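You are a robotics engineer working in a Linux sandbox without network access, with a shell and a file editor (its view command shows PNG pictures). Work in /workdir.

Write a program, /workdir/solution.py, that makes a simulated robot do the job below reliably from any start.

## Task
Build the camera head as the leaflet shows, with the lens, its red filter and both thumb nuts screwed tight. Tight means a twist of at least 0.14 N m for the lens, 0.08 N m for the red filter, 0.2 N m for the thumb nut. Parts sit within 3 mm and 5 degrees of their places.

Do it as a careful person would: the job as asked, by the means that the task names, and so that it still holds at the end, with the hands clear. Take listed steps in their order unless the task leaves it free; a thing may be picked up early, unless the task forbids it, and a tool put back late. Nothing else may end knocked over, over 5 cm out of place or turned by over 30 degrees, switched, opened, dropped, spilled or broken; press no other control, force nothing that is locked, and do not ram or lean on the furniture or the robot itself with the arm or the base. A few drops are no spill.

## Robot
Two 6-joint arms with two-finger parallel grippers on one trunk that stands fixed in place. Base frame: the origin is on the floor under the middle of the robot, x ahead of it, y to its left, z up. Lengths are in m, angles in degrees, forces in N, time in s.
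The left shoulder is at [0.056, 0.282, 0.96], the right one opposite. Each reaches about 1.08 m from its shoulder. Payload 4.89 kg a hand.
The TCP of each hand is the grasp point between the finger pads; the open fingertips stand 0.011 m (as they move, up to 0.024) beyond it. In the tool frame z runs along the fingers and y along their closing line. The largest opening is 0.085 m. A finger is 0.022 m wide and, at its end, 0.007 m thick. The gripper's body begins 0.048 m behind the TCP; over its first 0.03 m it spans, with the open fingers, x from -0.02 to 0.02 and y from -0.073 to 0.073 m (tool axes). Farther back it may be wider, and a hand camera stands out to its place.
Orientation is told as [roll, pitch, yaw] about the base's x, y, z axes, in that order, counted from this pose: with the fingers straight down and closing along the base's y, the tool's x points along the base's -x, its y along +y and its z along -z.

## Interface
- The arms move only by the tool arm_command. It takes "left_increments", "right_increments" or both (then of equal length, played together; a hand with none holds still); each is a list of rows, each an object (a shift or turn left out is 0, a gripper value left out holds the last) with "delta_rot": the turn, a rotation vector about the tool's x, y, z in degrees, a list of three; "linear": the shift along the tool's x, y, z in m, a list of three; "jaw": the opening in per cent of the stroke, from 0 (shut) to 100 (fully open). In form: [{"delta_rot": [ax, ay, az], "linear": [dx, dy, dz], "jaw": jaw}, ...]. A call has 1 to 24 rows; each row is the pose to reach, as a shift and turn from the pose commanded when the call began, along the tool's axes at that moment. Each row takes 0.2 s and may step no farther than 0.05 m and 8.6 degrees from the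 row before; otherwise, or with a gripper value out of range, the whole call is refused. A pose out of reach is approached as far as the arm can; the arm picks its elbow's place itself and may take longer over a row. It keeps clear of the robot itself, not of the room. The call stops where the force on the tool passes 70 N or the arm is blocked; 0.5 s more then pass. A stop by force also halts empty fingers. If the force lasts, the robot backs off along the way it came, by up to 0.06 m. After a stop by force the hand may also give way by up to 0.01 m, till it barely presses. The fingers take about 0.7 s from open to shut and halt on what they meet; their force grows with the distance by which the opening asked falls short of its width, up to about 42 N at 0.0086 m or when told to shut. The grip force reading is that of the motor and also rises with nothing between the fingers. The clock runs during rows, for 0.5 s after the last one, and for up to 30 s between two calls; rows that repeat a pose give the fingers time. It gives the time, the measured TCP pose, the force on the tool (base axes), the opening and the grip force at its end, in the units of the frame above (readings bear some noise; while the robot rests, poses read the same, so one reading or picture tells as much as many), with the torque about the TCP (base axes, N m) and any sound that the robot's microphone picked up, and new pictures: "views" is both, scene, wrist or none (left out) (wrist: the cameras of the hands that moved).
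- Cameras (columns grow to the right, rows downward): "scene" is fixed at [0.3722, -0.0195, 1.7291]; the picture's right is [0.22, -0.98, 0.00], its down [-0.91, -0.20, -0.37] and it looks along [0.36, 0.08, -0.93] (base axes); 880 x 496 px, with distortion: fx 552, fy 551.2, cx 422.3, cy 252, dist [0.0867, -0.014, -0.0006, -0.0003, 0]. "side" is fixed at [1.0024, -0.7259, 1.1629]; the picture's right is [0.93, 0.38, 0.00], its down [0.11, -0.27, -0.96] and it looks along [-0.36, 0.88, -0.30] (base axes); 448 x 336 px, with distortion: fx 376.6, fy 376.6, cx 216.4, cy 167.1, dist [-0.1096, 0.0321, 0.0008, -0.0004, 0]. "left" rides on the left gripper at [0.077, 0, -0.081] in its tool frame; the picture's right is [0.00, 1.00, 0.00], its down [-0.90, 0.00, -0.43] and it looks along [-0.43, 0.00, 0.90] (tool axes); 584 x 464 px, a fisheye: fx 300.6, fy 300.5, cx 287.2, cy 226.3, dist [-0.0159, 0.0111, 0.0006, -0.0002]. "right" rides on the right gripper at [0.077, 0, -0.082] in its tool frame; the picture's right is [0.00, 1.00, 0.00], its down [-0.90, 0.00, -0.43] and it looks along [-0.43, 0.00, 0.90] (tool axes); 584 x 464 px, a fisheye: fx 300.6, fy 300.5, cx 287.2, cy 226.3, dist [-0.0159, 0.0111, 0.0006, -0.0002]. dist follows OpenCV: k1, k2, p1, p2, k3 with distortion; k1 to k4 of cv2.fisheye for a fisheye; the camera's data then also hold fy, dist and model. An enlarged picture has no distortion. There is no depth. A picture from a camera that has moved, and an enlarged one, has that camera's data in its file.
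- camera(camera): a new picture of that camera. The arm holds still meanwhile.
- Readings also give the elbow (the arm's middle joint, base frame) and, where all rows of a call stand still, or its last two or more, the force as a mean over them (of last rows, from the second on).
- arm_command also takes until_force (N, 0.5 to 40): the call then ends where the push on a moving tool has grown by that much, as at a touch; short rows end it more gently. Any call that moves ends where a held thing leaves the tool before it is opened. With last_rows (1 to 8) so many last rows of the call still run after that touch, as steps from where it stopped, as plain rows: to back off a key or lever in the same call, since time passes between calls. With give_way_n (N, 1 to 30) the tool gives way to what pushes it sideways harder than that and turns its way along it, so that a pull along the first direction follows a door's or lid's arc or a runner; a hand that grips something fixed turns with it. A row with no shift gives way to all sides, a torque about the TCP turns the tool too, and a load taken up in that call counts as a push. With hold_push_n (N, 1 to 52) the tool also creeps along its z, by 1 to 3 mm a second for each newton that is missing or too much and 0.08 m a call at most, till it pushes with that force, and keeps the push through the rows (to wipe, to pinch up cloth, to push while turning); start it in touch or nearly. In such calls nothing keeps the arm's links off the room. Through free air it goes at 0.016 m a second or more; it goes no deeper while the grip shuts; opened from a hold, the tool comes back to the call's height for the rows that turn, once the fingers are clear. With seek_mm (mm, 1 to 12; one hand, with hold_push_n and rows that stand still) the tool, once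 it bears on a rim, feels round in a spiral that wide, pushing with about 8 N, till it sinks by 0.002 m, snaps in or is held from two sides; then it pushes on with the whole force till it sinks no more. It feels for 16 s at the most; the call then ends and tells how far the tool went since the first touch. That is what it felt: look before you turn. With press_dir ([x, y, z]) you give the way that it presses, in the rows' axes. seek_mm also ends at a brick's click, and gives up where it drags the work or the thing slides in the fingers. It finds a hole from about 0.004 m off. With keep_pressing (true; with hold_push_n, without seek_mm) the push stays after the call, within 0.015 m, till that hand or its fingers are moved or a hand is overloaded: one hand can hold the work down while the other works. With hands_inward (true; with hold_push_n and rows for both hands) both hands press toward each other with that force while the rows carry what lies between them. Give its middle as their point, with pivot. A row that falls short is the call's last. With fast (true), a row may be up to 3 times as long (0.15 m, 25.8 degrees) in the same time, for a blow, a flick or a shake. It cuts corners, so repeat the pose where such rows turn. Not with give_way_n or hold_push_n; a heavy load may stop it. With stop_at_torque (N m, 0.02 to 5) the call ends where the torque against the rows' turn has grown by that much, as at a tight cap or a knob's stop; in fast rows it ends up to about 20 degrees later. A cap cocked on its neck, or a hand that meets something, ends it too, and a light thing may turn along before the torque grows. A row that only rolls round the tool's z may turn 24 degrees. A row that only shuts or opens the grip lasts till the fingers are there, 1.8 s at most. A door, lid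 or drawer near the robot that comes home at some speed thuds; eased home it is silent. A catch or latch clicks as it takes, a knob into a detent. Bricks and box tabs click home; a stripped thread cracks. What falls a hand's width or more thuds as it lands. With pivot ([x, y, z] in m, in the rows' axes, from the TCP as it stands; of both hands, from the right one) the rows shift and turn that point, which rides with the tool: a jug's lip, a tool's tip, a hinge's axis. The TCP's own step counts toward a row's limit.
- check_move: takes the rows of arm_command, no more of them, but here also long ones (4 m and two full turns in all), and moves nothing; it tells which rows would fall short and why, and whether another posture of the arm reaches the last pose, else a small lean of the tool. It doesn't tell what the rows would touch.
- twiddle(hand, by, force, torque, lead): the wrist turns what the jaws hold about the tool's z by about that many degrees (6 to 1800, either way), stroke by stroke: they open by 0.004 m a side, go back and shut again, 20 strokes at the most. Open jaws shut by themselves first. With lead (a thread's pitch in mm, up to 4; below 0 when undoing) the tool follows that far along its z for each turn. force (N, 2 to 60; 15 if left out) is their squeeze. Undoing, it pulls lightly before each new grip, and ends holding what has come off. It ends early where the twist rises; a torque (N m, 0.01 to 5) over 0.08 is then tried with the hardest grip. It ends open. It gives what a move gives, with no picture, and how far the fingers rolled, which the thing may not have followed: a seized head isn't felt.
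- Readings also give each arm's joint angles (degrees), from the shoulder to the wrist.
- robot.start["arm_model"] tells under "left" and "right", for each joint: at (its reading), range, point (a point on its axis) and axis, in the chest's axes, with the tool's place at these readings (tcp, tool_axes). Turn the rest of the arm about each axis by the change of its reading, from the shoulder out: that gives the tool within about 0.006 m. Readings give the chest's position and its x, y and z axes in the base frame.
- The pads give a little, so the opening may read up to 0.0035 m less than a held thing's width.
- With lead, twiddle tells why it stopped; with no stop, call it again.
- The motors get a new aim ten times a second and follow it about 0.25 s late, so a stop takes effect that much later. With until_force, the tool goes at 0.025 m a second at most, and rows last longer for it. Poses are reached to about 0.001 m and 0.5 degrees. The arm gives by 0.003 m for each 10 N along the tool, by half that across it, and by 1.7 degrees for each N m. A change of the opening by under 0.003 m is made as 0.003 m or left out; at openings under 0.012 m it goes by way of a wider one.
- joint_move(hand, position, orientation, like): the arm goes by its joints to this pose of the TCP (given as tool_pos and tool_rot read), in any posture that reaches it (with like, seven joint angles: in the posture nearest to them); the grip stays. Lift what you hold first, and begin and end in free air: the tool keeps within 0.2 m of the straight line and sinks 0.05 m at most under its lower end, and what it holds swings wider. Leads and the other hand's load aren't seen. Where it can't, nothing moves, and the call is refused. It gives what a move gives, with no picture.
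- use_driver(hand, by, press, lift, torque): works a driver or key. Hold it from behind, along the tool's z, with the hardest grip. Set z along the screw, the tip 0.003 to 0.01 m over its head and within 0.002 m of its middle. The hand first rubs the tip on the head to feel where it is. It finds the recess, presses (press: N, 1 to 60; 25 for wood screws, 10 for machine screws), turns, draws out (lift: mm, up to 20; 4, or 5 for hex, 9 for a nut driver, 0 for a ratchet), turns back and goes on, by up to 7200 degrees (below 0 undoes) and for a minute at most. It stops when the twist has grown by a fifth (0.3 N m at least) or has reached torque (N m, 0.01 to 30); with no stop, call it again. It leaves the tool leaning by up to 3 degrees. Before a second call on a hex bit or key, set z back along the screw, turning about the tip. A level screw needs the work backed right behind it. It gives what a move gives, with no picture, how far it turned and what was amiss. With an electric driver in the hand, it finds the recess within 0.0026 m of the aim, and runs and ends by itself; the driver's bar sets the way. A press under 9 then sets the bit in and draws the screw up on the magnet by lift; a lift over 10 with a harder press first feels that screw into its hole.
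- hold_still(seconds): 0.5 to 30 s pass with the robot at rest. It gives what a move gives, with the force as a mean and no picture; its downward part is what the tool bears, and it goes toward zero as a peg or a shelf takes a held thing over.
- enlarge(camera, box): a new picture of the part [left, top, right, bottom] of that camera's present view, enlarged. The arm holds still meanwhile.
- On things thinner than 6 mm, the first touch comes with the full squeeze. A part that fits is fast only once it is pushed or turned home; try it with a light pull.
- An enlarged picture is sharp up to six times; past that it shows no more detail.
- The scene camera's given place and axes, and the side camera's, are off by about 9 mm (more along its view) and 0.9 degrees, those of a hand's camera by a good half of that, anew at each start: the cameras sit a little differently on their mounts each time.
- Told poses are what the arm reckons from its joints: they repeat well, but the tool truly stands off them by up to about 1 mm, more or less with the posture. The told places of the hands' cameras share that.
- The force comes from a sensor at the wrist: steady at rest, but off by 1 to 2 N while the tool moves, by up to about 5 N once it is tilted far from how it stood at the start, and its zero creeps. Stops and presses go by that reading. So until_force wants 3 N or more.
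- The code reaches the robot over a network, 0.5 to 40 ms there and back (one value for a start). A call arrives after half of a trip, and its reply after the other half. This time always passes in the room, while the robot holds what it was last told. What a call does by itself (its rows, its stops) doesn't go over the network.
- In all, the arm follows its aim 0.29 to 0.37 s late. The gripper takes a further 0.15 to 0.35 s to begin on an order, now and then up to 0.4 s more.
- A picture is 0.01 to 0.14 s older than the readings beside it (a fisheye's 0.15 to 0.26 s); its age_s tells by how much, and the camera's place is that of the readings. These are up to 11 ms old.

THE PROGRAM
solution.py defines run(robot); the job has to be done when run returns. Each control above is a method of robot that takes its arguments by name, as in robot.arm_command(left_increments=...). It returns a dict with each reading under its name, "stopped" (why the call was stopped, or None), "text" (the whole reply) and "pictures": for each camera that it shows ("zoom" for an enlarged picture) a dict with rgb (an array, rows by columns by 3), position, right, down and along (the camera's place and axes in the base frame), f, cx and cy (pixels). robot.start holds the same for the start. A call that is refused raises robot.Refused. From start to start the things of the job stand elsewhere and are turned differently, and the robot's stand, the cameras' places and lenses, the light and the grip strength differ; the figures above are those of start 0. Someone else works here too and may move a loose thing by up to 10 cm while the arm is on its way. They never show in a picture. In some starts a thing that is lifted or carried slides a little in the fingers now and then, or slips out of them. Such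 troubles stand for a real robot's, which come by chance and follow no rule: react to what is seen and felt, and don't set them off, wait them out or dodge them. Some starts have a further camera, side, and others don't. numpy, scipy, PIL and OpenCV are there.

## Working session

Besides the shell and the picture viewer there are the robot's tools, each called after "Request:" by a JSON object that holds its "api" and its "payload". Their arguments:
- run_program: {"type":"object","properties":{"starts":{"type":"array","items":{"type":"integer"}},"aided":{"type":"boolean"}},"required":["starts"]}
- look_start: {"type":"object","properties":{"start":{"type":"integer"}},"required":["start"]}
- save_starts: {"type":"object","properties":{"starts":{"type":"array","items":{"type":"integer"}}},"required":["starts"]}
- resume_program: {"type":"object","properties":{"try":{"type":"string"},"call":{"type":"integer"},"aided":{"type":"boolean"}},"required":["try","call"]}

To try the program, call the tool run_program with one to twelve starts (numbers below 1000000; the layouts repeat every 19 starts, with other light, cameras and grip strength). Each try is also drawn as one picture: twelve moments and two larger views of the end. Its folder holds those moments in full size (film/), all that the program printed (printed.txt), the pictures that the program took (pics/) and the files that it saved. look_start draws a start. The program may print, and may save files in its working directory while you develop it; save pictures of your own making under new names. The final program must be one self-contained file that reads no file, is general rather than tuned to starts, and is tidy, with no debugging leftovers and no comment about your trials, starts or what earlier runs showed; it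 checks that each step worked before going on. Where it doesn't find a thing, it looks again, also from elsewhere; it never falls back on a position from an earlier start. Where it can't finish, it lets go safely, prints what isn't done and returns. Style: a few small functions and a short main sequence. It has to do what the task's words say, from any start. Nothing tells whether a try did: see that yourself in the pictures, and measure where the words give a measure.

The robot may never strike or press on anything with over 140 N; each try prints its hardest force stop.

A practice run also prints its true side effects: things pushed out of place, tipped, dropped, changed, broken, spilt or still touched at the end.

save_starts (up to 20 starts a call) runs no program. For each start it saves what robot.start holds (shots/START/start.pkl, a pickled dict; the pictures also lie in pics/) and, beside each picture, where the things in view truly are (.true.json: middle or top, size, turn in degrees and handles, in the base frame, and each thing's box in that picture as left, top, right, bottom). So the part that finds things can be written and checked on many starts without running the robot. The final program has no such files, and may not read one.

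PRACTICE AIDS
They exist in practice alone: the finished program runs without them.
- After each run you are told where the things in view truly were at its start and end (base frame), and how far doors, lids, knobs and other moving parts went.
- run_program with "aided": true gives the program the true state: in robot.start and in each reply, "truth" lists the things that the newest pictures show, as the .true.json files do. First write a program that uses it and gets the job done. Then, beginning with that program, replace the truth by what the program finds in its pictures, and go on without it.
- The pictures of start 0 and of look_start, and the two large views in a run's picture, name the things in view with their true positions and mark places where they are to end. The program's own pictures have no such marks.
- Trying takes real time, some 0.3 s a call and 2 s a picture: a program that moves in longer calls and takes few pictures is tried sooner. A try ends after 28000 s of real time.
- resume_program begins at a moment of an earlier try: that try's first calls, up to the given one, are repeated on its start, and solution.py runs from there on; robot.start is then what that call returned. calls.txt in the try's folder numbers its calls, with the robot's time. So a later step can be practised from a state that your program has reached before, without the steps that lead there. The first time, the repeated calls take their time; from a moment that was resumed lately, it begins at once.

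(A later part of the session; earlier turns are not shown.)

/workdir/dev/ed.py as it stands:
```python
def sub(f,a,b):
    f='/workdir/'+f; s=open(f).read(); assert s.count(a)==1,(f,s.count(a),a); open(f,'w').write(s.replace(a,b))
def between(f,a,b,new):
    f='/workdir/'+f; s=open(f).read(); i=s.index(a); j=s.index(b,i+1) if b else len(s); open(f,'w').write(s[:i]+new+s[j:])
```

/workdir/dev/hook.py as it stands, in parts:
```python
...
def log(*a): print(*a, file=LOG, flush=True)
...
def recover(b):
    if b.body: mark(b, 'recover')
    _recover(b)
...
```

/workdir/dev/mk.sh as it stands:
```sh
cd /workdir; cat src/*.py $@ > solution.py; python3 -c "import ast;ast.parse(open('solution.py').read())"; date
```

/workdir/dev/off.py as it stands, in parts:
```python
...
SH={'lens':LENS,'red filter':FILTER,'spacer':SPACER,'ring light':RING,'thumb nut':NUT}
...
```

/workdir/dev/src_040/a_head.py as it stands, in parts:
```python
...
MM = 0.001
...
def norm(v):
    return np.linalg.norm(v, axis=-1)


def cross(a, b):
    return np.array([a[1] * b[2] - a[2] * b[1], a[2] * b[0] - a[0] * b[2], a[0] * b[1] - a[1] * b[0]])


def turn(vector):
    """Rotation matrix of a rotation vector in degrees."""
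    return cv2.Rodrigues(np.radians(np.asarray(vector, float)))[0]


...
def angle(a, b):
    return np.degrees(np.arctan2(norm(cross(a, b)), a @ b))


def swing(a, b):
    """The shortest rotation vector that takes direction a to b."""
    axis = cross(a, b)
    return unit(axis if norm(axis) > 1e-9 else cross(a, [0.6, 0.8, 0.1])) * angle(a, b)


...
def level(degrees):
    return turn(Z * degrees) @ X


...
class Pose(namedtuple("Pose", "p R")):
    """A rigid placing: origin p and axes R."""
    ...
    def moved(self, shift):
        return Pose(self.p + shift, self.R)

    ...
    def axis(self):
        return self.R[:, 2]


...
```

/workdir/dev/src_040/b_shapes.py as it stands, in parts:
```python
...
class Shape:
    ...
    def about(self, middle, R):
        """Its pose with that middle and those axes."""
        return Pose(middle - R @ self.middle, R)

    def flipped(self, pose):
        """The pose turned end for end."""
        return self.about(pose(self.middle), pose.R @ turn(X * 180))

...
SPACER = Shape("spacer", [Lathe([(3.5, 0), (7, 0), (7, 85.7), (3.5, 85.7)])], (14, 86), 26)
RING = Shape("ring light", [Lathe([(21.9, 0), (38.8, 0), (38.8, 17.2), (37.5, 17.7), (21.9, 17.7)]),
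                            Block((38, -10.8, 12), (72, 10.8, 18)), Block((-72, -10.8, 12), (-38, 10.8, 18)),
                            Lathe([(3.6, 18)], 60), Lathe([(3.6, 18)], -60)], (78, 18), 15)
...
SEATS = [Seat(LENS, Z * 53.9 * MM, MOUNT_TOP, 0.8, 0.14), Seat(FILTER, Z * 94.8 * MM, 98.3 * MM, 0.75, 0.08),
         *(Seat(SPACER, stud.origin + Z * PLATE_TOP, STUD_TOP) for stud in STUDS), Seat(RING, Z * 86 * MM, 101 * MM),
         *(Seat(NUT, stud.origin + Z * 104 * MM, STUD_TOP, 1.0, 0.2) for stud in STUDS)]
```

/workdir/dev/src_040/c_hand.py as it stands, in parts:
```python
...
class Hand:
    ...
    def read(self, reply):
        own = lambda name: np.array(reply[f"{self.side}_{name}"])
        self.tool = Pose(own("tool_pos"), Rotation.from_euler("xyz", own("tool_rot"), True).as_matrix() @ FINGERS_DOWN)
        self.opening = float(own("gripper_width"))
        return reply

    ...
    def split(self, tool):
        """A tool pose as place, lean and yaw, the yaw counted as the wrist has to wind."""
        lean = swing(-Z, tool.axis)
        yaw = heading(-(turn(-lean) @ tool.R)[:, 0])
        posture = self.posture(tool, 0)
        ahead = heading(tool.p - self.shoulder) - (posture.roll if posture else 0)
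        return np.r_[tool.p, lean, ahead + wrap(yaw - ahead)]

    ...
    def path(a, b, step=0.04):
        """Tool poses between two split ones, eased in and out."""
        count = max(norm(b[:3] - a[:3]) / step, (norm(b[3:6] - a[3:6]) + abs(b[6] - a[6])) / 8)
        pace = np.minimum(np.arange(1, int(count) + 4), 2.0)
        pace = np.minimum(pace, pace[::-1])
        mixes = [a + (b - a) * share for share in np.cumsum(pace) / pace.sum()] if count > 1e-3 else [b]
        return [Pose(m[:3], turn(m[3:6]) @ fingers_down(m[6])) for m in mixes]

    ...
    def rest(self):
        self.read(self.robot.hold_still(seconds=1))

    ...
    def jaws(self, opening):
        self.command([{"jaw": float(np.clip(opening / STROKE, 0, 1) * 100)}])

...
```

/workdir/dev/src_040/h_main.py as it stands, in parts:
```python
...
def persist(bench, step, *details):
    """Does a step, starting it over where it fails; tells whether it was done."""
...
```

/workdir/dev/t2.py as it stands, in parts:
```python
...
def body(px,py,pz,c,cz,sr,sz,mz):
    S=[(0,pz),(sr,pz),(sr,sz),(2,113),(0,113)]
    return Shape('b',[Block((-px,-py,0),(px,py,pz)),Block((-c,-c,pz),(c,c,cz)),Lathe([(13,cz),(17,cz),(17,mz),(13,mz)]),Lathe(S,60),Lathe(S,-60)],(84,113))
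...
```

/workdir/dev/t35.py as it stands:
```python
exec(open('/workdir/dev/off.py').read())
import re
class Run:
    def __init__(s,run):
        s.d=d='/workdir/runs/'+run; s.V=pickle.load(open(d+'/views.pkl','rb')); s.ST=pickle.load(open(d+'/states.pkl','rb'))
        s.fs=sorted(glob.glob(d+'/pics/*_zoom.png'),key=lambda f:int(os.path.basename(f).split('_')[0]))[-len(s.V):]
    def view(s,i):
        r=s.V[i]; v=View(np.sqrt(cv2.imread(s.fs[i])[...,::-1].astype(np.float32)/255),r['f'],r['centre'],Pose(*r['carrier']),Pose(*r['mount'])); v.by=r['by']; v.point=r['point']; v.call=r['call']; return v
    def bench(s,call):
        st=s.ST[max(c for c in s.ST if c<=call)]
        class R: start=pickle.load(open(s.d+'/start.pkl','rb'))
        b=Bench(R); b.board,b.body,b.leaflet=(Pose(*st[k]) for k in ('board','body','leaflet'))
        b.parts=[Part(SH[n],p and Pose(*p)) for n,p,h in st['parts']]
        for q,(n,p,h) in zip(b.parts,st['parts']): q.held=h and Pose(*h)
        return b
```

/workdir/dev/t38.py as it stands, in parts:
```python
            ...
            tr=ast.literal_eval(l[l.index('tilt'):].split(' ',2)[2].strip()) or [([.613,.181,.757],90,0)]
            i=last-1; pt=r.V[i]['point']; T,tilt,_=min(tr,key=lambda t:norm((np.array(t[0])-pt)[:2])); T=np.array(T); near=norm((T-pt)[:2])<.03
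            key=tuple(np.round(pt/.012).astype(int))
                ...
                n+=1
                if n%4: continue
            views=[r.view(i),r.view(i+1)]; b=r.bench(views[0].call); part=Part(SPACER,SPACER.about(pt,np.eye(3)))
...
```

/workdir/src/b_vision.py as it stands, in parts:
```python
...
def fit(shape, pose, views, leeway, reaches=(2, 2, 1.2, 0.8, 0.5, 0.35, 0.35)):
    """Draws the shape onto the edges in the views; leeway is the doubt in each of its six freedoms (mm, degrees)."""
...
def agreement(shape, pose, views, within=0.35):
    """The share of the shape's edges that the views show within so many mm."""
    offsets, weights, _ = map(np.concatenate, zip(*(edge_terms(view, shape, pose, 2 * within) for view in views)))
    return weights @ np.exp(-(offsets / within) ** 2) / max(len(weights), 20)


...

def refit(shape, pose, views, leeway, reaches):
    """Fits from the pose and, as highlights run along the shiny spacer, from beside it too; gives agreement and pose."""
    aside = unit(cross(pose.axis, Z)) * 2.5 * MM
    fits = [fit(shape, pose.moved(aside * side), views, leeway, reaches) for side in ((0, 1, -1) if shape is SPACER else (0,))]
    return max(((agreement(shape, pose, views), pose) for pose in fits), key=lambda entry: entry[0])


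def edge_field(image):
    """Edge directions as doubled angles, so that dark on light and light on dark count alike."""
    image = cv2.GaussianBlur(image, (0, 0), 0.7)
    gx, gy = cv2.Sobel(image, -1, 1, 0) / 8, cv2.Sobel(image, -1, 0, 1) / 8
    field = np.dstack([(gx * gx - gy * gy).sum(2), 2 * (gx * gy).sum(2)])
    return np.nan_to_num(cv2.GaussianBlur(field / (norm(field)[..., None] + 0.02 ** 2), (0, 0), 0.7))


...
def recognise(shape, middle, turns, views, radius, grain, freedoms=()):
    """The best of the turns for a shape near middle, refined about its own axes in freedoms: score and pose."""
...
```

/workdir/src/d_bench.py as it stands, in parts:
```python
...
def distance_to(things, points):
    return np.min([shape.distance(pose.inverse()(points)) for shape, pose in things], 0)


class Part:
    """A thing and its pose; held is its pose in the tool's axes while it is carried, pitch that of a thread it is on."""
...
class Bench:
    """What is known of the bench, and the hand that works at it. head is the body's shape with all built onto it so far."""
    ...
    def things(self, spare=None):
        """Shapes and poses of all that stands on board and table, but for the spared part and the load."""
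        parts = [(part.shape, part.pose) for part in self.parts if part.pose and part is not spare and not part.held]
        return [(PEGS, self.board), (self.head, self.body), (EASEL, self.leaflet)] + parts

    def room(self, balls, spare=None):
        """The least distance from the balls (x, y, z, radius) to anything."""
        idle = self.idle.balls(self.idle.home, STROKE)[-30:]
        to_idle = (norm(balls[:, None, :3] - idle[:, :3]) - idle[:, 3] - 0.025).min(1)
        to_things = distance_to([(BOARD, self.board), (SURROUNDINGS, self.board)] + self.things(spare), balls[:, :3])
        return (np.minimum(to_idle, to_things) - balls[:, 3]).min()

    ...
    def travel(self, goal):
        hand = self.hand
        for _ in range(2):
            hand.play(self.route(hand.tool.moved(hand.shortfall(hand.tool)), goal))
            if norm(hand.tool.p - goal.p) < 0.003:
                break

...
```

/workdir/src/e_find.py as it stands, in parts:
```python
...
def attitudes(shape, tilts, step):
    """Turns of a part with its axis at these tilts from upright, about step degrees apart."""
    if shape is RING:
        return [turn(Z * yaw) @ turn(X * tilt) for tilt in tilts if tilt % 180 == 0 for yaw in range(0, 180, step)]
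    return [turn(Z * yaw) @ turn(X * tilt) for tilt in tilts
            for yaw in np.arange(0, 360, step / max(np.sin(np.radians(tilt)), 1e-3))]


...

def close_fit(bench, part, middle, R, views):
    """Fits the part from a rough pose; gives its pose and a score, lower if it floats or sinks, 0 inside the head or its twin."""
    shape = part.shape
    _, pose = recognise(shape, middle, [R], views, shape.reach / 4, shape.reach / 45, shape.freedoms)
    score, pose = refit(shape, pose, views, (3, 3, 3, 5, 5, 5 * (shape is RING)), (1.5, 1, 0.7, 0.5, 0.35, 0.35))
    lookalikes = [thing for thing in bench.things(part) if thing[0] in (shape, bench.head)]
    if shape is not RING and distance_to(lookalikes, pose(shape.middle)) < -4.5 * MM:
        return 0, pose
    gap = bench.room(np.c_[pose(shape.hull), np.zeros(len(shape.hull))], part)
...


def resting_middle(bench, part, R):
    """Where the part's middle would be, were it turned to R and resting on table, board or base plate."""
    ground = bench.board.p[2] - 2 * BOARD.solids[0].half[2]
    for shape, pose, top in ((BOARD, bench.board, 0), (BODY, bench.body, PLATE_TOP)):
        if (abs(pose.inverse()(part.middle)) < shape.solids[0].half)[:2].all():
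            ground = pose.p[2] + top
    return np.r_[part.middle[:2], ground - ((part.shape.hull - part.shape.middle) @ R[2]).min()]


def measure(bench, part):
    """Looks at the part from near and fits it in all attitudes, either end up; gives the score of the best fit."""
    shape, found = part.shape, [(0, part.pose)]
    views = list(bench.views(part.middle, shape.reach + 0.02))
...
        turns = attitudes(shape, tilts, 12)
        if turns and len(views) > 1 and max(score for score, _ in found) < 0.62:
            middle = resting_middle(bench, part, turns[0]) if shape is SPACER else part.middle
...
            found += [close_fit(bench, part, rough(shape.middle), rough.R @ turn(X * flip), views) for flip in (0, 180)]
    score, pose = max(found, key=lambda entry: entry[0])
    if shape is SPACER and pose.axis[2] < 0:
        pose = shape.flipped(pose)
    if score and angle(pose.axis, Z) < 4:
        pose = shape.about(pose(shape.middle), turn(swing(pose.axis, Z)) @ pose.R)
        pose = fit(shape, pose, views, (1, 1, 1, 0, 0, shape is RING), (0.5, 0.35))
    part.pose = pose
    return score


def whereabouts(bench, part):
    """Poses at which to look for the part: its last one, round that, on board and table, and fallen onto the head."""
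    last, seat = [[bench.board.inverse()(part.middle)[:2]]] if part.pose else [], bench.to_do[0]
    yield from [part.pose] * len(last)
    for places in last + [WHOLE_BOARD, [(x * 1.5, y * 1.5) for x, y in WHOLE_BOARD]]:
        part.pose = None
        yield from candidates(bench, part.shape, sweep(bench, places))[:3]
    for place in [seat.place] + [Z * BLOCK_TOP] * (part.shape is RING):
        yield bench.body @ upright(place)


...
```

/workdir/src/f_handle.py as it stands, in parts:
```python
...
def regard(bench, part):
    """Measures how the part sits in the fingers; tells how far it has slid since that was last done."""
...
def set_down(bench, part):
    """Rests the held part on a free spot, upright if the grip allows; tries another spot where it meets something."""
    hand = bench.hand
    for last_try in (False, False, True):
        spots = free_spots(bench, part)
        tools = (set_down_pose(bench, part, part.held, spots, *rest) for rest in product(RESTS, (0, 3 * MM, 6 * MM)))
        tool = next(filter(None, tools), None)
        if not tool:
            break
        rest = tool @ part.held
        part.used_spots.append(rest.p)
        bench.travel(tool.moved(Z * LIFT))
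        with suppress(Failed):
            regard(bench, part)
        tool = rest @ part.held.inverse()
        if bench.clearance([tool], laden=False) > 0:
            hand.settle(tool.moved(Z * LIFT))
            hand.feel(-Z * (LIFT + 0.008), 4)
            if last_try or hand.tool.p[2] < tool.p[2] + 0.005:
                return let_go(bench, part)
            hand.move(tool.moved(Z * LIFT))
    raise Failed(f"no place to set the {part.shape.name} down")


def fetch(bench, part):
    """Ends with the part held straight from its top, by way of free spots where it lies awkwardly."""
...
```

```bash
cd /workdir; python3 - <<'E'
exec(open('dev/ed.py').read())
between('src/b_vision.py','def refit(','def edge_field(','''def refit(shape, pose, views, leeway, reaches):
    """Fits from the pose and, as highlight and shadow run along a lying spacer, from beside it too; gives agreement and pose."""
    sides = range(-3, 4) if shape is SPACER and abs(pose.axis[2]) < 0.7 else [0]
    fits = [fit(shape, pose.moved(cross(pose.axis, Z) * side * 2.5 * MM), views, leeway, reaches) for side in sides]
    return max(((agreement(shape, pose, views), pose) for pose in fits), key=lambda entry: entry[0])


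''')
between('src/e_find.py','def close_fit(','def resting_middle(','''def close_fit(bench, part, middle, turns, views, radius, leeway):
    """Fits the part near middle; gives a score and the pose. The score is lower if it floats or sinks, 0 inside the head or its twin."""
    shape, freedoms = part.shape, [axis for axis, doubt in zip(np.eye(3), leeway[3:]) if doubt > 1]
    _, pose = recognise(shape, middle, turns, views, radius, shape.reach / 45, freedoms)
    score, pose = refit(shape, pose, views, leeway, (1.5, 1, 0.7, 0.5, 0.35, 0.35))
    lookalikes = [thing for thing in bench.things(part) if thing[0] in (shape, bench.head)]
    if shape is not RING and distance_to(lookalikes, pose(shape.middle)) < -4.5 * MM:
        return 0, pose
    gap = bench.room(np.c_[pose(shape.hull), np.zeros(len(shape.hull))], part)
    return score - 0.12 * min(abs(gap) / 0.004, 1) ** 2, pose


''')
between('src/e_find.py','def measure(','def whereabouts(','''def fits(bench, part, views):
    """Scores and poses of the part in one attitude after another, either end up."""
    shape = part.shape
    if shape is SPACER:  # its faint flanks tell depth and tilt poorly, so it is first taken to stand or lie on the ground
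        for tilt, leeway in ((0, (3, 3, 1, 0, 0, 0)), (90, (3, 0.5, 3, 0.5, 5, 0))):
            turns = attitudes(shape, [tilt], 12)
            yield [close_fit(bench, part, resting_middle(bench, part, turns[0]), turns, views, 0.02, leeway)]
    for tilts in ((0, 20), (90, 75, 105), (40, 55), (160, 180), (125, 140)):
        if turns := attitudes(shape, tilts, 12):
            middle = resting_middle(bench, part, turns[0]) if shape is SPACER else part.middle
            _, rough = recognise(shape, middle, turns, views, 0.02, min(shape.reach / 22, 2 * MM), shape.freedoms)
            yield [close_fit(bench, part, rough(shape.middle), [rough.R @ turn(X * flip)], views, shape.reach / 4,
                             (3, 3, 3, 5, 5, 5 * (shape is RING))) for flip in (0, 180)]


def measure(bench, part):
    """Looks at the part from near and takes the best fit for its pose; gives the score of that."""
    shape, score, pose = part.shape, 0, part.pose
    views = list(bench.views(part.middle, shape.reach + 0.02))
    for found in fits(bench, part, views) if len(views) > 1 else ():
        score, pose = max([(score, pose), *found], key=lambda entry: entry[0])
        if score >= 0.62:
            break
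    if shape is SPACER and pose.axis[2] < 0:
        pose = shape.flipped(pose)
    if score and angle(pose.axis, Z) < 4:
        pose = shape.about(pose(shape.middle), turn(swing(pose.axis, Z)) @ pose.R)
        pose = fit(shape, pose, views, (1, 1, 1, 0, 0, shape is RING), (0.5, 0.35))
    part.pose = pose
    return score


''')
sub('src/f_handle.py','''        with suppress(Failed):
            regard(bench, part)
''','''        if part.shape is not SPACER:  # one held at a slant shows end on, which tells nothing of its tilt
            with suppress(Failed):
                regard(bench, part)
''')
E
sed -i 's/near=norm((T-pt)\[:2\])<.03$/near=norm((T-pt)[:2])<.022/; s/if n%4: continue/if n%5: continue/' dev/t38.py
(timeout 570 python3 dev/t38.py 042_start100 042_start105 042_start111 041_start113 > /tmp/a.out 2>&1 &); timeout 570 python3 dev/t38.py 042_start103 042_start108 042_start110  > /tmp/b.out 2>&1; sleep 5; cat /tmp/a.out /tmp/b.out | sort -k3,4 -s
```

```text
042_start100 36 TRUE t0 [-170.   90.   43.] score 0.74 err [ 0.9 -0.4 -0.2] tilt 0.0 0s
042_start100 44 TRUE t0 [-238.   90.   43.] score 0.79 err [ 0.7 -0.3 -0.1] tilt 0.0 0s
042_start100 88 TRUE t0 [-240.   90.   43.] score 0.74 err [ 0.9 -0.4 -0.5] tilt 0.0 0s
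042_start100 103 TRUE t0 [62. 47. 43.] score 0.81 err [ 0.3 -0.2 -0.3] tilt 0.0 0s
042_start100 117 TRUE t0 [61. 52. 43.] score 0.77 err [ 0.1 -0.5  0.3] tilt 0.0 0s
042_start100 222 TRUE t0 [61. 52.  7.] score 0.85 err [ 0.  -0.5  0.4] tilt 0.0 3s
042_start100 551 TRUE t0 [72. 52.  7.] score 0.39 err [ 1.8 -4.1 -0.6] tilt 0.0 11s
042_start105 36 TRUE t0 [-170.   90.   43.] score 0.68 err [ 0.3 -0.7  0. ] tilt 0.0 0s
042_start105 39 TRUE t0 [-133.   65.   43.] score 0.68 err [ 0.3 -0.5 -1. ] tilt 0.0 0s
042_start105 51 TRUE t0 [-240.   90.   43.] score 0.69 err [ 1.   0.  -1.2] tilt 0.0 0s
042_start105 54 TRUE t0 [-105.   24.   43.] score 0.72 err [-0.  -0.6 -0.8] tilt 0.0 0s
042_start111 36 TRUE t0 [-170.   90.   43.] score 0.63 err [-0.1  0.1 -0.4] tilt 0.0 0s
042_start111 39 TRUE t0 [-169.   40.   43.] score 0.60 err [ 0.4  0.1 -0.7] tilt 0.0 6s
042_start111 42 TRUE t0 [-161.   43.   43.] score 0.66 err [ 0.5  0.2 -0.4] tilt 0.0 2s
042_start111 54 TRUE t0 [-240.   90.   43.] score 0.67 err [ 0.2  0.6 -0.7] tilt 0.0 2s
042_start111 64 TRUE t0 [-180.  -50.   42.] score 0.65 err [-0.1  0.2 -0.4] tilt 0.0 0s
042_start103 36 TRUE t0 [-170.   90.   43.] score 0.73 err [-0.  -0.8  0. ] tilt 0.0 0s
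042_start103 42 TRUE t0 [-188.   80.   43.] score 0.64 err [-0.2 -1.  -0.2] tilt 0.0 0s
042_start103 48 TRUE t0 [-89.  68.  43.] score 0.78 err [-0.  -1.   0.2] tilt 0.0 0s
042_start103 60 TRUE t0 [-240.   90.   43.] score 0.78 err [ 0.2 -1.  -0. ] tilt 0.0 0s
042_start103 182 TRUE t0 [60. 50. 43.] score 0.71 err [-0.3 -1.4  0.3] tilt 0.0 0s
042_start103 184 TRUE t0 [70. 46. 10.] score 0.78 err [-0.5 -1.3  0.3] tilt 0.0 0s
042_start108 36 TRUE t0 [-170.   90.   43.] score 0.69 err [-0.2 -0.1  0. ] tilt 0.0 0s
042_start108 39 TRUE t0 [-114.   78.   43.] score 0.68 err [-0.3  0.1  0.1] tilt 0.0 0s
042_start108 51 TRUE t0 [-240.   90.   43.] score 0.70 err [ 0.4  0.5 -0.2] tilt 0.0 0s
042_start108 85 TRUE t0 [72. 43.  7.] score 0.28 err [  3.9 -13.1   1.1] tilt 0.0 11s
042_start108 87 TRUE t0 [61. 52. 43.] score 0.79 err [ 0.3  0.5 -0.4] tilt 0.0 0s
042_start110 36 TRUE t0 [-170.   90.   43.] score 0.70 err [-0.3  0.8 -0.9] tilt 0.0 0s
042_start110 46 TRUE t0 [-242.   93.   43.] score 0.74 err [-0.2  0.4 -0.9] tilt 0.0 0s
042_start110 199 TRUE t0 [-180.  -50.   40.] score 0.70 err [-0.3  0.6 -1. ] tilt 0.0 0s
042_start103 309 TRUE t180 [-160. -110.   43.] score 0.74 err [-0.  -0.9  0.1] tilt 0.0 0s
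042_start110 122 TRUE t180 [-260.  -30.   80.] score 0.58 err [-0.4  0.2 -1.3] tilt 0.0 5s
042_start110 127 TRUE t180 [-259.  -21.   43.] score 0.65 err [-0.6 -0.  -0.5] tilt 0.0 0s
042_start110 165 TRUE t180 [60. 51. 43.] score 0.79 err [-0.2  0.4 -0.8] tilt 0.0 0s
042_start100 46 TRUE t90 [-253.    8.    7.] score 0.57 err [ 0.6 -0.6 -0.3] tilt 89.4 11s
042_start100 60 TRUE t90 [-257.   10.    7.] score 0.62 err [ 0.5 -0.  -0.4] tilt 89.4 1s
042_start100 203 TRUE t90 [-245.   25.  -43.] score 0.68 err [ 0.9 -1.1 -0.1] tilt 89.9 1s
042_start100 308 TRUE t90 [-246.   21.  -34.] score 0.69 err [ 0.4 -0.7  0.3] tilt 89.5 1s
042_start100 331 TRUE t90 [-246.   21.  -35.] score 0.43 err [-3.3 -1.6  0.4] tilt 89.8 12s
042_start100 585 TRUE t90 [-257.   12.   -8.] score 0.66 err [ 0.5  0.2 -0.3] tilt 88.8 6s
042_start100 621 TRUE t90 [-252.   10.   -6.] score 0.59 err [ 0.6 -0.6  0.1] tilt 89.5 12s
042_start111 60 TRUE t90 [-193.   83.    7.] score 0.73 err [0.6 0.7 0.1] tilt 89.4 2s
042_start103 66 TRUE t90 [-218.   26.    7.] score 0.61 err [ 0.3 -1.1 -0.1] tilt 89.4 11s
042_start108 57 TRUE t90 [-151.  -35.    7.] score 0.59 err [-0.2 -0.2 -0.6] tilt 89.8 11s
042_start108 69 TRUE t90 [-165.  -43.    7.] score 0.58 err [-5.6 -2.2  0.8] tilt 89.4 11s
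042_start108 83 TRUE t90 [-167.  -42.    7.] score 0.54 err [-5.6 -1.3  0.3] tilt 89.8 10s
042_start108 99 TRUE t90 [-162.  -39.   -6.] score 0.57 err [-5.  -1.8  0.2] tilt 89.6 8s
042_start110 42 TRUE t90 [-195.   65.    7.] score 0.64 err [-0.1  0.6 -0.8] tilt 89.5 1s
042_start110 86 TRUE t90 [-195.   65.    7.] score 0.63 err [-0.1  0.7 -0.4] tilt 89.4 1s
042_start110 146 TRUE t90 [-159.   58.    7.] score 0.42 err [ 0.1 -0.1  0.3] tilt 88.8 10s
042_start110 148 TRUE t90 [-162.   61.   -7.] score 0.44 err [ 0.1  0.3 -0.8] tilt 89.4 9s
042_start103 189 false   [ 57. 219.   7.] score 0.35 err  tilt 90.0 10s
042_start108 175 false   [ 12. 111.  43.] score 0.26 err  tilt 83.2 7s
042_start110 104 false   [-197. -147.   43.] score 0.39 err  tilt 90.0 9s
041_start113 17 false   [-219. -143.   43.] score 0.45 err  tilt 88.3 9s
042_start103 82 false   [-226. -144.    7.] score 0.39 err  tilt 89.9 11s
042_start100 152 false   [-231. -149.   17.] score 0.40 err  tilt 89.8 9s
042_start110 70 false   [-247. -144.    7.] score 0.37 err  tilt 89.9 10s
042_start100 588 false   [-249. -140.    7.] score 0.43 err  tilt 90.0 11s
042_start100 252 false   [-251. -143.    7.] score 0.38 err  tilt 90.0 10s
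042_start108 73 false   [-26.  43.   7.] score 0.19 err  tilt 64.7 10s
042_start103 112 false   [-34.  14.   7.] score 0.24 err  tilt 88.6 9s
042_start110 185 false   [-60.  45.  55.] score 0.36 err  tilt 89.9 8s
042_start100 74 false   [117. -56.  43.] score 0.21 err  tilt 19.2 6s
```

```bash
cd /workdir; cat > dev/t41.py <<'E'
exec(open('/workdir/dev/t35.py').read())
names=sys.argv[1].split(',')
for d in sorted(sum((glob.glob('/workdir/runs/'+g) for g in sys.argv[2:]),[])):
    run=os.path.basename(d); r=Run(run); last=None; o=[]
    if run=='040_start113': continue
    for l in open(r.d+'/log.txt'):
        m=re.match(r'#\d+ view (\d+) views<measure',l)
        if m: last=int(m.group(1))
        m=re.match(r'\s+measure (.*) True \[(.*?)\] tilt (\S+)',l)
        if m and m.group(1) in names:
            i=last-1; views=[r.view(i),r.view(i+1)]; shape=SH[m.group(1)]
            if views[0].call<min(r.ST): continue
            b=r.bench(views[0].call); part=Part(shape,shape.about(views[0].point,np.eye(3))); old=np.array([float(x) for x in m.group(2).split()])*MM
            b.parts=[p for p in b.parts if p.pose and not(p.shape is shape and norm(p.middle-old)<.05)]+[part]; b.views=lambda *a:views
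            for p in b.parts: p.held=None
            s=measure(b,part); o.append('%s %.2f/%.1f/%.0f'%(shape.name[:4],s,norm(part.middle-old)*1000,angle(part.pose.axis,Z)-float(m.group(3))))
    print(run,' | '.join(o),flush=True)
E
(timeout 570 python3 dev/t41.py spacer '040_*' '033_*' '031_*' '027_*' > /tmp/a.out 2>&1 &); timeout 570 python3 dev/t41.py 'lens,red filter,thumb nut,ring light' '040_*' > /tmp/b.out 2>&1; sleep 2; cat /tmp/a.out /tmp/b.out
```

```text
027_start59 spac 0.65/0.0/0 | spac 0.67/0.0/0
027_start62 spac 0.78/0.0/0 | spac 0.81/0.0/0
027_start67 spac 0.72/0.0/0 | spac 0.74/0.0/0
027_start68 spac 0.73/0.1/0 | spac 0.75/0.0/0
027_start70 spac 0.77/0.1/0 | spac 0.78/0.0/0
027_start72 spac 0.73/0.0/0 | spac 0.77/0.0/0
027_start73 spac 0.65/0.0/0 | spac 0.64/0.0/0
027_start74 spac 0.70/0.0/0 | spac 0.75/0.0/0
027_start75 spac 0.70/0.0/0 | spac 0.73/0.0/0
027_start85 
031_start90 spac 0.70/0.0/0 | spac 0.71/0.0/0 | spac 0.68/0.9/0
031_start94 spac 0.73/0.0/0 | spac 0.67/0.0/0
Traceback (most recent call last):
  File "/workdir/dev/t41.py", line 4, in <module>
    run=os.path.basename(d); r=Run(run); last=None; o=[]
                               ~~~^^^^^
  File "<string>", line 5, in __init__
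FileNotFoundError: [Errno 2] No such file or directory: '/workdir/runs/033_start100/views.pkl'
040_start105 lens 0.69/0.0/0 | lens 0.71/0.0/0 | red  0.81/0.0/0 | ring 0.56/0.0/0 | thum 0.86/0.0/0 | thum 0.87/0.0/0
040_start106 lens 0.67/0.0/0 | lens 0.78/0.0/0 | red  0.81/0.0/0 | ring 0.61/0.0/0 | thum 0.78/0.0/0 | thum 0.81/0.0/0 | thum 0.85/0.0/0 | thum 0.86/0.0/0
040_start107 lens 0.74/0.0/0 | lens 0.80/0.0/0 | red  0.78/0.0/0 | ring 0.63/0.0/0 | thum 0.85/0.0/0 | thum 0.86/0.0/0 | thum 0.88/0.0/0
040_start108 lens 0.72/0.0/0 | lens 0.76/0.0/0 | red  0.79/0.0/0 | ring 0.62/0.0/0 | thum 0.74/0.0/0 | thum 0.68/0.0/0 | thum 0.84/0.0/0
040_start109 lens 0.65/0.0/0 | lens 0.66/0.0/0 | red  0.77/0.0/0 | ring 0.55/0.0/-0 | ring 0.55/0.0/0 | thum 0.87/0.0/0 | thum 0.77/0.0/0
040_start110 lens 0.73/0.0/0 | lens 0.64/0.0/0 | lens 0.79/0.0/0 | red  0.71/0.0/0 | ring 0.61/0.0/0 | thum 0.87/0.0/0 | thum 0.89/0.0/0 | thum 0.83/0.0/0
040_start111 lens 0.59/0.0/-0 | lens 0.79/0.0/0 | red  0.70/0.0/0 | ring 0.59/0.0/0 | ring 0.52/0.0/0 | thum 0.73/0.0/0 | thum 0.91/0.0/0
040_start112 lens 0.69/0.0/-0 | lens 0.77/0.0/0 | red  0.79/0.0/0 | ring 0.59/0.0/0 | thum 0.88/0.0/0 | thum 0.88/0.0/0
040_start114 lens 0.70/0.0/0 | lens 0.76/0.0/0 | red  0.79/0.0/0 | red  0.76/0.0/0 | ring 0.58/0.0/0 | ring 0.62/0.0/0 | thum 0.85/0.0/0 | thum 0.84/0.0/0
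040_start115 lens 0.67/0.0/-0 | lens 0.77/0.0/0 | lens 0.68/0.0/0 | red  0.72/0.0/0 | ring 0.60/0.0/0 | thum 0.88/0.0/0 | thum 0.85/0.0/-0
040_start116 lens 0.55/0.0/0 | lens 0.70/0.0/0 | lens 0.76/0.0/0 | lens 0.78/0.0/0 | red  0.75/0.0/0 | ring 0.54/0.0/0 | ring 0.57/0.0/0 | thum 0.88/0.0/0 | thum 0.83/0.0/0 | thum 0.90/0.0/0 | thum 0.87/0.0/0
```

```bash
cd /workdir; timeout 200 python3 dev/t41.py spacer '040_*' | cut -c1-100; cat > dev/exp24.py <<'E'


class Enough(BaseException): pass
_look2 = Hand.look
def _capped(self, *a):
    if CALLS[0] > 400: raise Enough
    return _look2(self, *a)
Hand.look = _capped
_names0 = _names
def _names(skip=2, n=4): return _names0(skip + 1, n)
def run(robot):
    b = Bench(robot); persist(b, get_bearings)
    rng = np.random.default_rng(int(abs(b.body.p[1]) * 1e5))
    b.to_do = SEATS[2:4]
    def drop(b):
        part = next(p for p in b.parts if p.shape is SPACER)
        fetch(b, part)
        spot = b.board([rng.uniform(-.2, -.09), rng.uniform(0.0, .09), .12 + .084])
        b.travel(Pose(spot, turn(level(rng.uniform(0, 360)) * 20) @ b.hand.tool.R))
        b.hand.jaws(.03); b.hand.rest(); recover(b)
    with suppress(Enough):
        while b.to_do:
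            persist(b, drop)
            if not persist(b, install, b.to_do[0]): break
            b.to_do.pop(0)
    print('left', len(b.to_do))
E
bash dev/mk.sh dev/hook.py dev/exp24.py
```

```text
040_start105 spac 0.72/0.0/0 | spac 0.72/0.0/0
040_start106 spac 0.67/0.0/0 | spac 0.66/1.6/0 | spac 0.75/0.0/0
040_start107 spac 0.69/0.0/0 | spac 0.75/0.0/0
040_start108 spac 0.71/0.0/0 | spac 0.70/0.0/0
040_start109 spac 0.62/0.0/0 | spac 0.57/0.0/0 | spac 0.64/0.0/0
040_start110 spac 0.69/0.0/0 | spac 0.73/0.0/0
040_start111 spac 0.67/0.0/0 | spac 0.64/0.0/0
040_start112 spac 0.69/0.1/0 | spac 0.71/1.3/0
040_start114 spac 0.64/0.0/0 | spac 0.63/0.1/0
040_start115 spac 0.64/0.0/0 | spac 0.67/0.0/0
040_start116 spac 0.66/0.0/0 | spac 0.70/0.0/0
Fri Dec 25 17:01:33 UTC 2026
```

Request:
{"api": "run_program", "payload": {"starts": [100,103,108,110], "aided": true}}

```text
start 100: the program ran to its end; ended at 403 s after 221 calls; force stops 0; side effects: none; picture: runs/043_start100/film.png
truly, at the start (base frame, m): camera body middle [0.751, -0.032, 0.806], turned -53.0 degrees; ring light middle [0.915, -0.143, 0.759], turned -127.0 degrees; spacer middle [0.684, 0.131, 0.793], turned -53.0 degrees; spacer middle [0.642, 0.187, 0.793], turned -53.0 degrees; lens middle [0.73, 0.093, 0.768], turned -138.0 degrees; red filter middle [0.647, 0.11, 0.756], turned -133.0 degrees; thumb nut middle [0.651, 0.047, 0.757], turned 129.0 degrees; thumb nut middle [0.753, -0.174, 0.757], turned 18.0 degrees; camera kit board middle [0.715, -0.059, 0.754], turned -53.0 degrees
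truly, at the end (base frame, m): camera body middle [0.751, -0.032, 0.806], turned -53.0 degrees; ring light middle [0.915, -0.143, 0.759], turned -127.0 degrees; spacer middle [0.787, -0.079, 0.805], turned -40.0 degrees; spacer middle [0.715, 0.017, 0.805], turned 2.0 degrees; lens middle [0.729, 0.095, 0.767], turned 132.0 degrees; red filter middle [0.597, 0.041, 0.756], turned -142.0 degrees; thumb nut middle [0.651, 0.047, 0.757], turned 129.0 degrees; thumb nut middle [0.753, -0.174, 0.757], turned 18.0 degrees; camera kit board middle [0.715, -0.059, 0.754], turned -53.0 degrees; leaflet middle [0.94, 0.191, 0.873], turned -39.0 degrees
done spacer 219.4
done spacer 401.5
left 0

start 103: the program ran to its end; ended at 595 s after 293 calls; force stops 0; side effects: none; picture: runs/043_start103/film.png
truly, at the start (base frame, m): camera body middle [0.659, -0.024, 0.806], turned -42.0 degrees; ring light middle [0.785, -0.205, 0.759], turned 143.0 degrees; spacer middle [0.563, 0.123, 0.793], turned -42.0 degrees; spacer middle [0.511, 0.17, 0.793], turned -42.0 degrees; lens middle [0.671, 0.238, 0.758], turned -164.0 degrees; red filter middle [0.366, 0.073, 0.756], turned -55.0 degrees; thumb nut middle [0.783, -0.337, 0.757], turned -79.0 degrees; thumb nut middle [0.524, -0.13, 0.757], turned 160.0 degrees; leaflet middle [0.901, 0.145, 0.873], turned -47.0 degrees; camera kit board middle [0.628, -0.058, 0.754], turned -42.0 degrees
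truly, at the end (base frame, m): camera body middle [0.659, -0.024, 0.806], turned -42.0 degrees; ring light middle [0.785, -0.205, 0.759], turned 143.0 degrees; spacer middle [0.703, -0.065, 0.805], turned -118.0 degrees; spacer middle [0.614, 0.016, 0.805], turned 100.0 degrees; lens middle [0.671, 0.238, 0.758], turned -164.0 degrees; red filter middle [0.366, 0.073, 0.756], turned -55.0 degrees; thumb nut middle [0.783, -0.337, 0.757], turned -79.0 degrees; thumb nut middle [0.524, -0.13, 0.757], turned 160.0 degrees; camera kit board middle [0.628, -0.058, 0.754], turned -42.0 degrees; leaflet middle [0.901, 0.145, 0.873], turned -47.0 degrees
done spacer 322.3
install: it slipped out of the fingers
done spacer 593.6
left 0

start 108: the program ran to its end; ended at 418 s after 220 calls; force stops 0; side effects: none; picture: runs/043_start108/film.png
truly, at the start (base frame, m): camera body middle [0.642, 0.051, 0.806], turned -47.0 degrees; ring light middle [0.636, -0.147, 0.759], turned 23.0 degrees; spacer middle [0.56, 0.207, 0.793], turned -47.0 degrees; spacer middle [0.512, 0.258, 0.793], turned -47.0 degrees; lens middle [0.385, 0.036, 0.768], turned -81.0 degrees; red filter middle [0.501, -0.032, 0.756], turned 99.0 degrees; thumb nut middle [0.7, 0.098, 0.757], turned 115.0 degrees; thumb nut middle [0.549, -0.068, 0.757], turned 102.0 degrees; leaflet middle [0.811, 0.298, 0.873], turned -39.0 degrees; camera kit board middle [0.609, 0.021, 0.754], turned -47.0 degrees
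truly, at the end (base frame, m): camera body middle [0.642, 0.051, 0.806], turned -47.0 degrees; ring light middle [0.636, -0.147, 0.759], turned 23.0 degrees; spacer middle [0.682, 0.007, 0.805], turned 21.0 degrees; spacer middle [0.601, 0.095, 0.805], turned -54.0 degrees; lens middle [0.388, 0.036, 0.768], turned 4.0 degrees; red filter middle [0.501, -0.032, 0.756], turned 99.0 degrees; thumb nut middle [0.7, 0.098, 0.757], turned 115.0 degrees; thumb nut middle [0.549, -0.068, 0.757], turned 102.0 degrees; camera kit board middle [0.609, 0.021, 0.754], turned -47.0 degrees; leaflet middle [0.811, 0.298, 0.873], turned -39.0 degrees
done spacer 306.4
done spacer 416.0
left 0

start 110: the program ran to its end; ended at 357 s after 189 calls; force stops 0; side effects: none; picture: runs/043_start110/film.png
truly, at the start (base frame, m): camera body middle [0.645, -0.008, 0.806], turned -42.0 degrees; ring light middle [0.887, -0.1, 0.759], turned 148.0 degrees; spacer middle [0.55, 0.139, 0.793], turned -42.0 degrees; spacer middle [0.498, 0.186, 0.793], turned -42.0 degrees; lens middle [0.519, -0.153, 0.768], turned 119.0 degrees; red filter middle [0.576, 0.092, 0.756], turned -6.0 degrees; thumb nut middle [0.464, -0.114, 0.757], turned 78.0 degrees; thumb nut middle [0.775, -0.322, 0.757], turned -146.0 degrees; camera kit board middle [0.615, -0.042, 0.754], turned -42.0 degrees
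truly, at the end (base frame, m): camera body middle [0.645, -0.008, 0.806], turned -42.0 degrees; ring light middle [0.887, -0.1, 0.759], turned 148.0 degrees; spacer middle [0.69, -0.049, 0.805], turned 8.0 degrees; spacer middle [0.601, 0.032, 0.805], turned 0.0 degrees; lens middle [0.516, -0.155, 0.768], turned -150.0 degrees; red filter middle [0.576, 0.092, 0.756], turned -6.0 degrees; thumb nut middle [0.464, -0.114, 0.757], turned 78.0 degrees; thumb nut middle [0.775, -0.322, 0.757], turned -146.0 degrees; camera kit board middle [0.615, -0.042, 0.754], turned -42.0 degrees; leaflet middle [0.951, 0.139, 0.873], turned -48.0 degrees
done spacer 244.6
done spacer 355.5
left 0
```

```bash
cd /workdir; bash dev/lg2.sh 043_start100 043_start103 043_start108 043_start110 | cut -c1-700; timeout 500 python3 dev/t10.py | grep -c FAIL; awk 'length>140' src/*.py | wc -l; python3 -m pyflakes --version 2>&1 | head -1
```

```text
=== 043_start100
 board 0.80 0.63@0 M:ring; 0.89@0 0.47@180 M:thum; 0.89@0 0.48@180 M:thum; 0.80@1 0.43@176 M:red; 0.71@90 0.41@93 M:lens; @ 64 t 119.7
 0.77@0 M:spac; GT/l0/o28 0.73@0 M:spac; GT/l0/o28 b0.84 h(-0.1 -0.4 84.0|0 0)~0.4 b0.85 h(-0.1 -0.3 84.1|-0 0)~0.1 fg28 in(60.0 0.6 11.8) b0.88 ok-0.4 @ 123 t 219.4
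 0.80@0 M:spac; GT/l0/o28 M:spac NO; 0.72@90 M:spac; GF/l41/o28 down 0.76@0 M:spac; GT/l0/o28 b0.86 h(0.4 -0.4 84.6|0 0)~0.7 b0.88 h(0.4 -0.2 84.7|0 0)~0.1 fg28 in(-60.1 0.2 11.7) b0.88 ok-0.2 @ 221 t 401.5

=== 043_start103
 board 0.87 0.59@0 0.59@0 M:ring; 0.90@0 0.41@180 M:thum; 0.82@0 0.41@179 M:thum; 0.80@2 0.44@175 M:red; 0.43@94 0.67@91 M:lens; @ 64 t 126.0
 0.72@0 M:spac; GT/l0/o28 0.45@90 M:spac NO; 0.54@90 0.53@91 0.53@89 M:spac; GF/l20/o28 down 0.73@0 M:spac; GT/l0/o28 b0.85 h(-0.5 0.1 84.5|0 -0)~0.7 b0.85 h(-0.6 -0.1 84.7|0 0)~0.3 fg33 fg34 in(60.1 0.5 11.2) b0.90 ok-2.2 @ 158 t 322.3
 0.75@0 M:spac; GT/l0/o28 0.46@94 M:spac NO; 0.52@89 0.53@88 0.58@91 M:spac; GF/l39/o28 down 0.75@0 M:spac; GT/l0/o28 STOP[travel<present<install row 9: the held thing left the tool; cp is now the measured one] 
   !! ('it slipped out of the fingers',) ['travel', 'present', 'install']
   M:spac NO; 0.71@0 M:spac; GT/l0/o28 b0.85 h(-0.6 0.1 84.5|0 -0)~0.8 b0.85 h(-0.5 -0.1 84.5|0 0)~0.2 fg34 in(-60.2 0.4 11.4) b0.88 ok-1.7 @ 293 t 593.6

=== 043_start108
 board 0.88 0.63@1 M:ring; 0.77@1 0.40@179 M:thum; 0.80@1 M:thum; 0.83@1 0.40@174 M:red; 0.73@90 M:lens; @ 64 t 127.2
 0.70@0 M:spac; GT/l0/o28 0.56@91 0.50@88 0.59@93 M:spac; GF/l37/o28 down 0.68@0 M:spac; GT/l0/o28 b0.78 h(-0.3 -0.2 83.8|-0 1)~0.7 b0.79 h(-0.3 -0.1 83.8|-0 0)~0.2 fg42 fg41 SEEK fg42 in(59.8 1.2 11.8) b0.85 ok-1.5 @ 156 t 306.4
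 0.69@0 M:spac; GT/l0/o28 0.66@0 M:spac; GT/l0/o28 b0.81 h(0.2 -0.1 84.2|-0 -0)~0.5 b0.81 h(0.1 0.1 84.7|-1 -0)~0.7 fg42 in(-60.1 0.7 10.8) b0.85 ok-1.4 @ 220 t 416.0

=== 043_start110
 board 0.83 0.56@1 0.56@1 M:ring; 0.90@0 0.44@180 M:thum; 0.84@0 0.41@180 M:thum; 0.80@1 0.43@174 M:red; 0.72@90 0.41@86 M:lens; @ 65 t 134.9
 0.68@0 M:spac; GT/l0/o28 0.68@0 M:spac; GT/l0/o28 b0.84 h(0.1 -0.1 83.5|0 0)~0.6 b0.82 h(0.1 0.0 83.5|0 0)~0.1 fg28 in(60.0 -0.1 11.3) b0.90 ok-1.2 @ 127 t 244.6
 0.72@0 M:spac; GT/l0/o28 0.66@0 M:spac; GT/l0/o28 b0.85 h(-0.3 -0.1 84.3|0 0)~0.5 b0.86 h(-0.3 0.0 84.2|0 -0)~0.1 fg29 fg29 SEEK fg29 in(-60.5 1.1 11.7) b0.87 ok-0.8 @ 189 t 355.5

0
0
python3.13: No module named pyflakes
```

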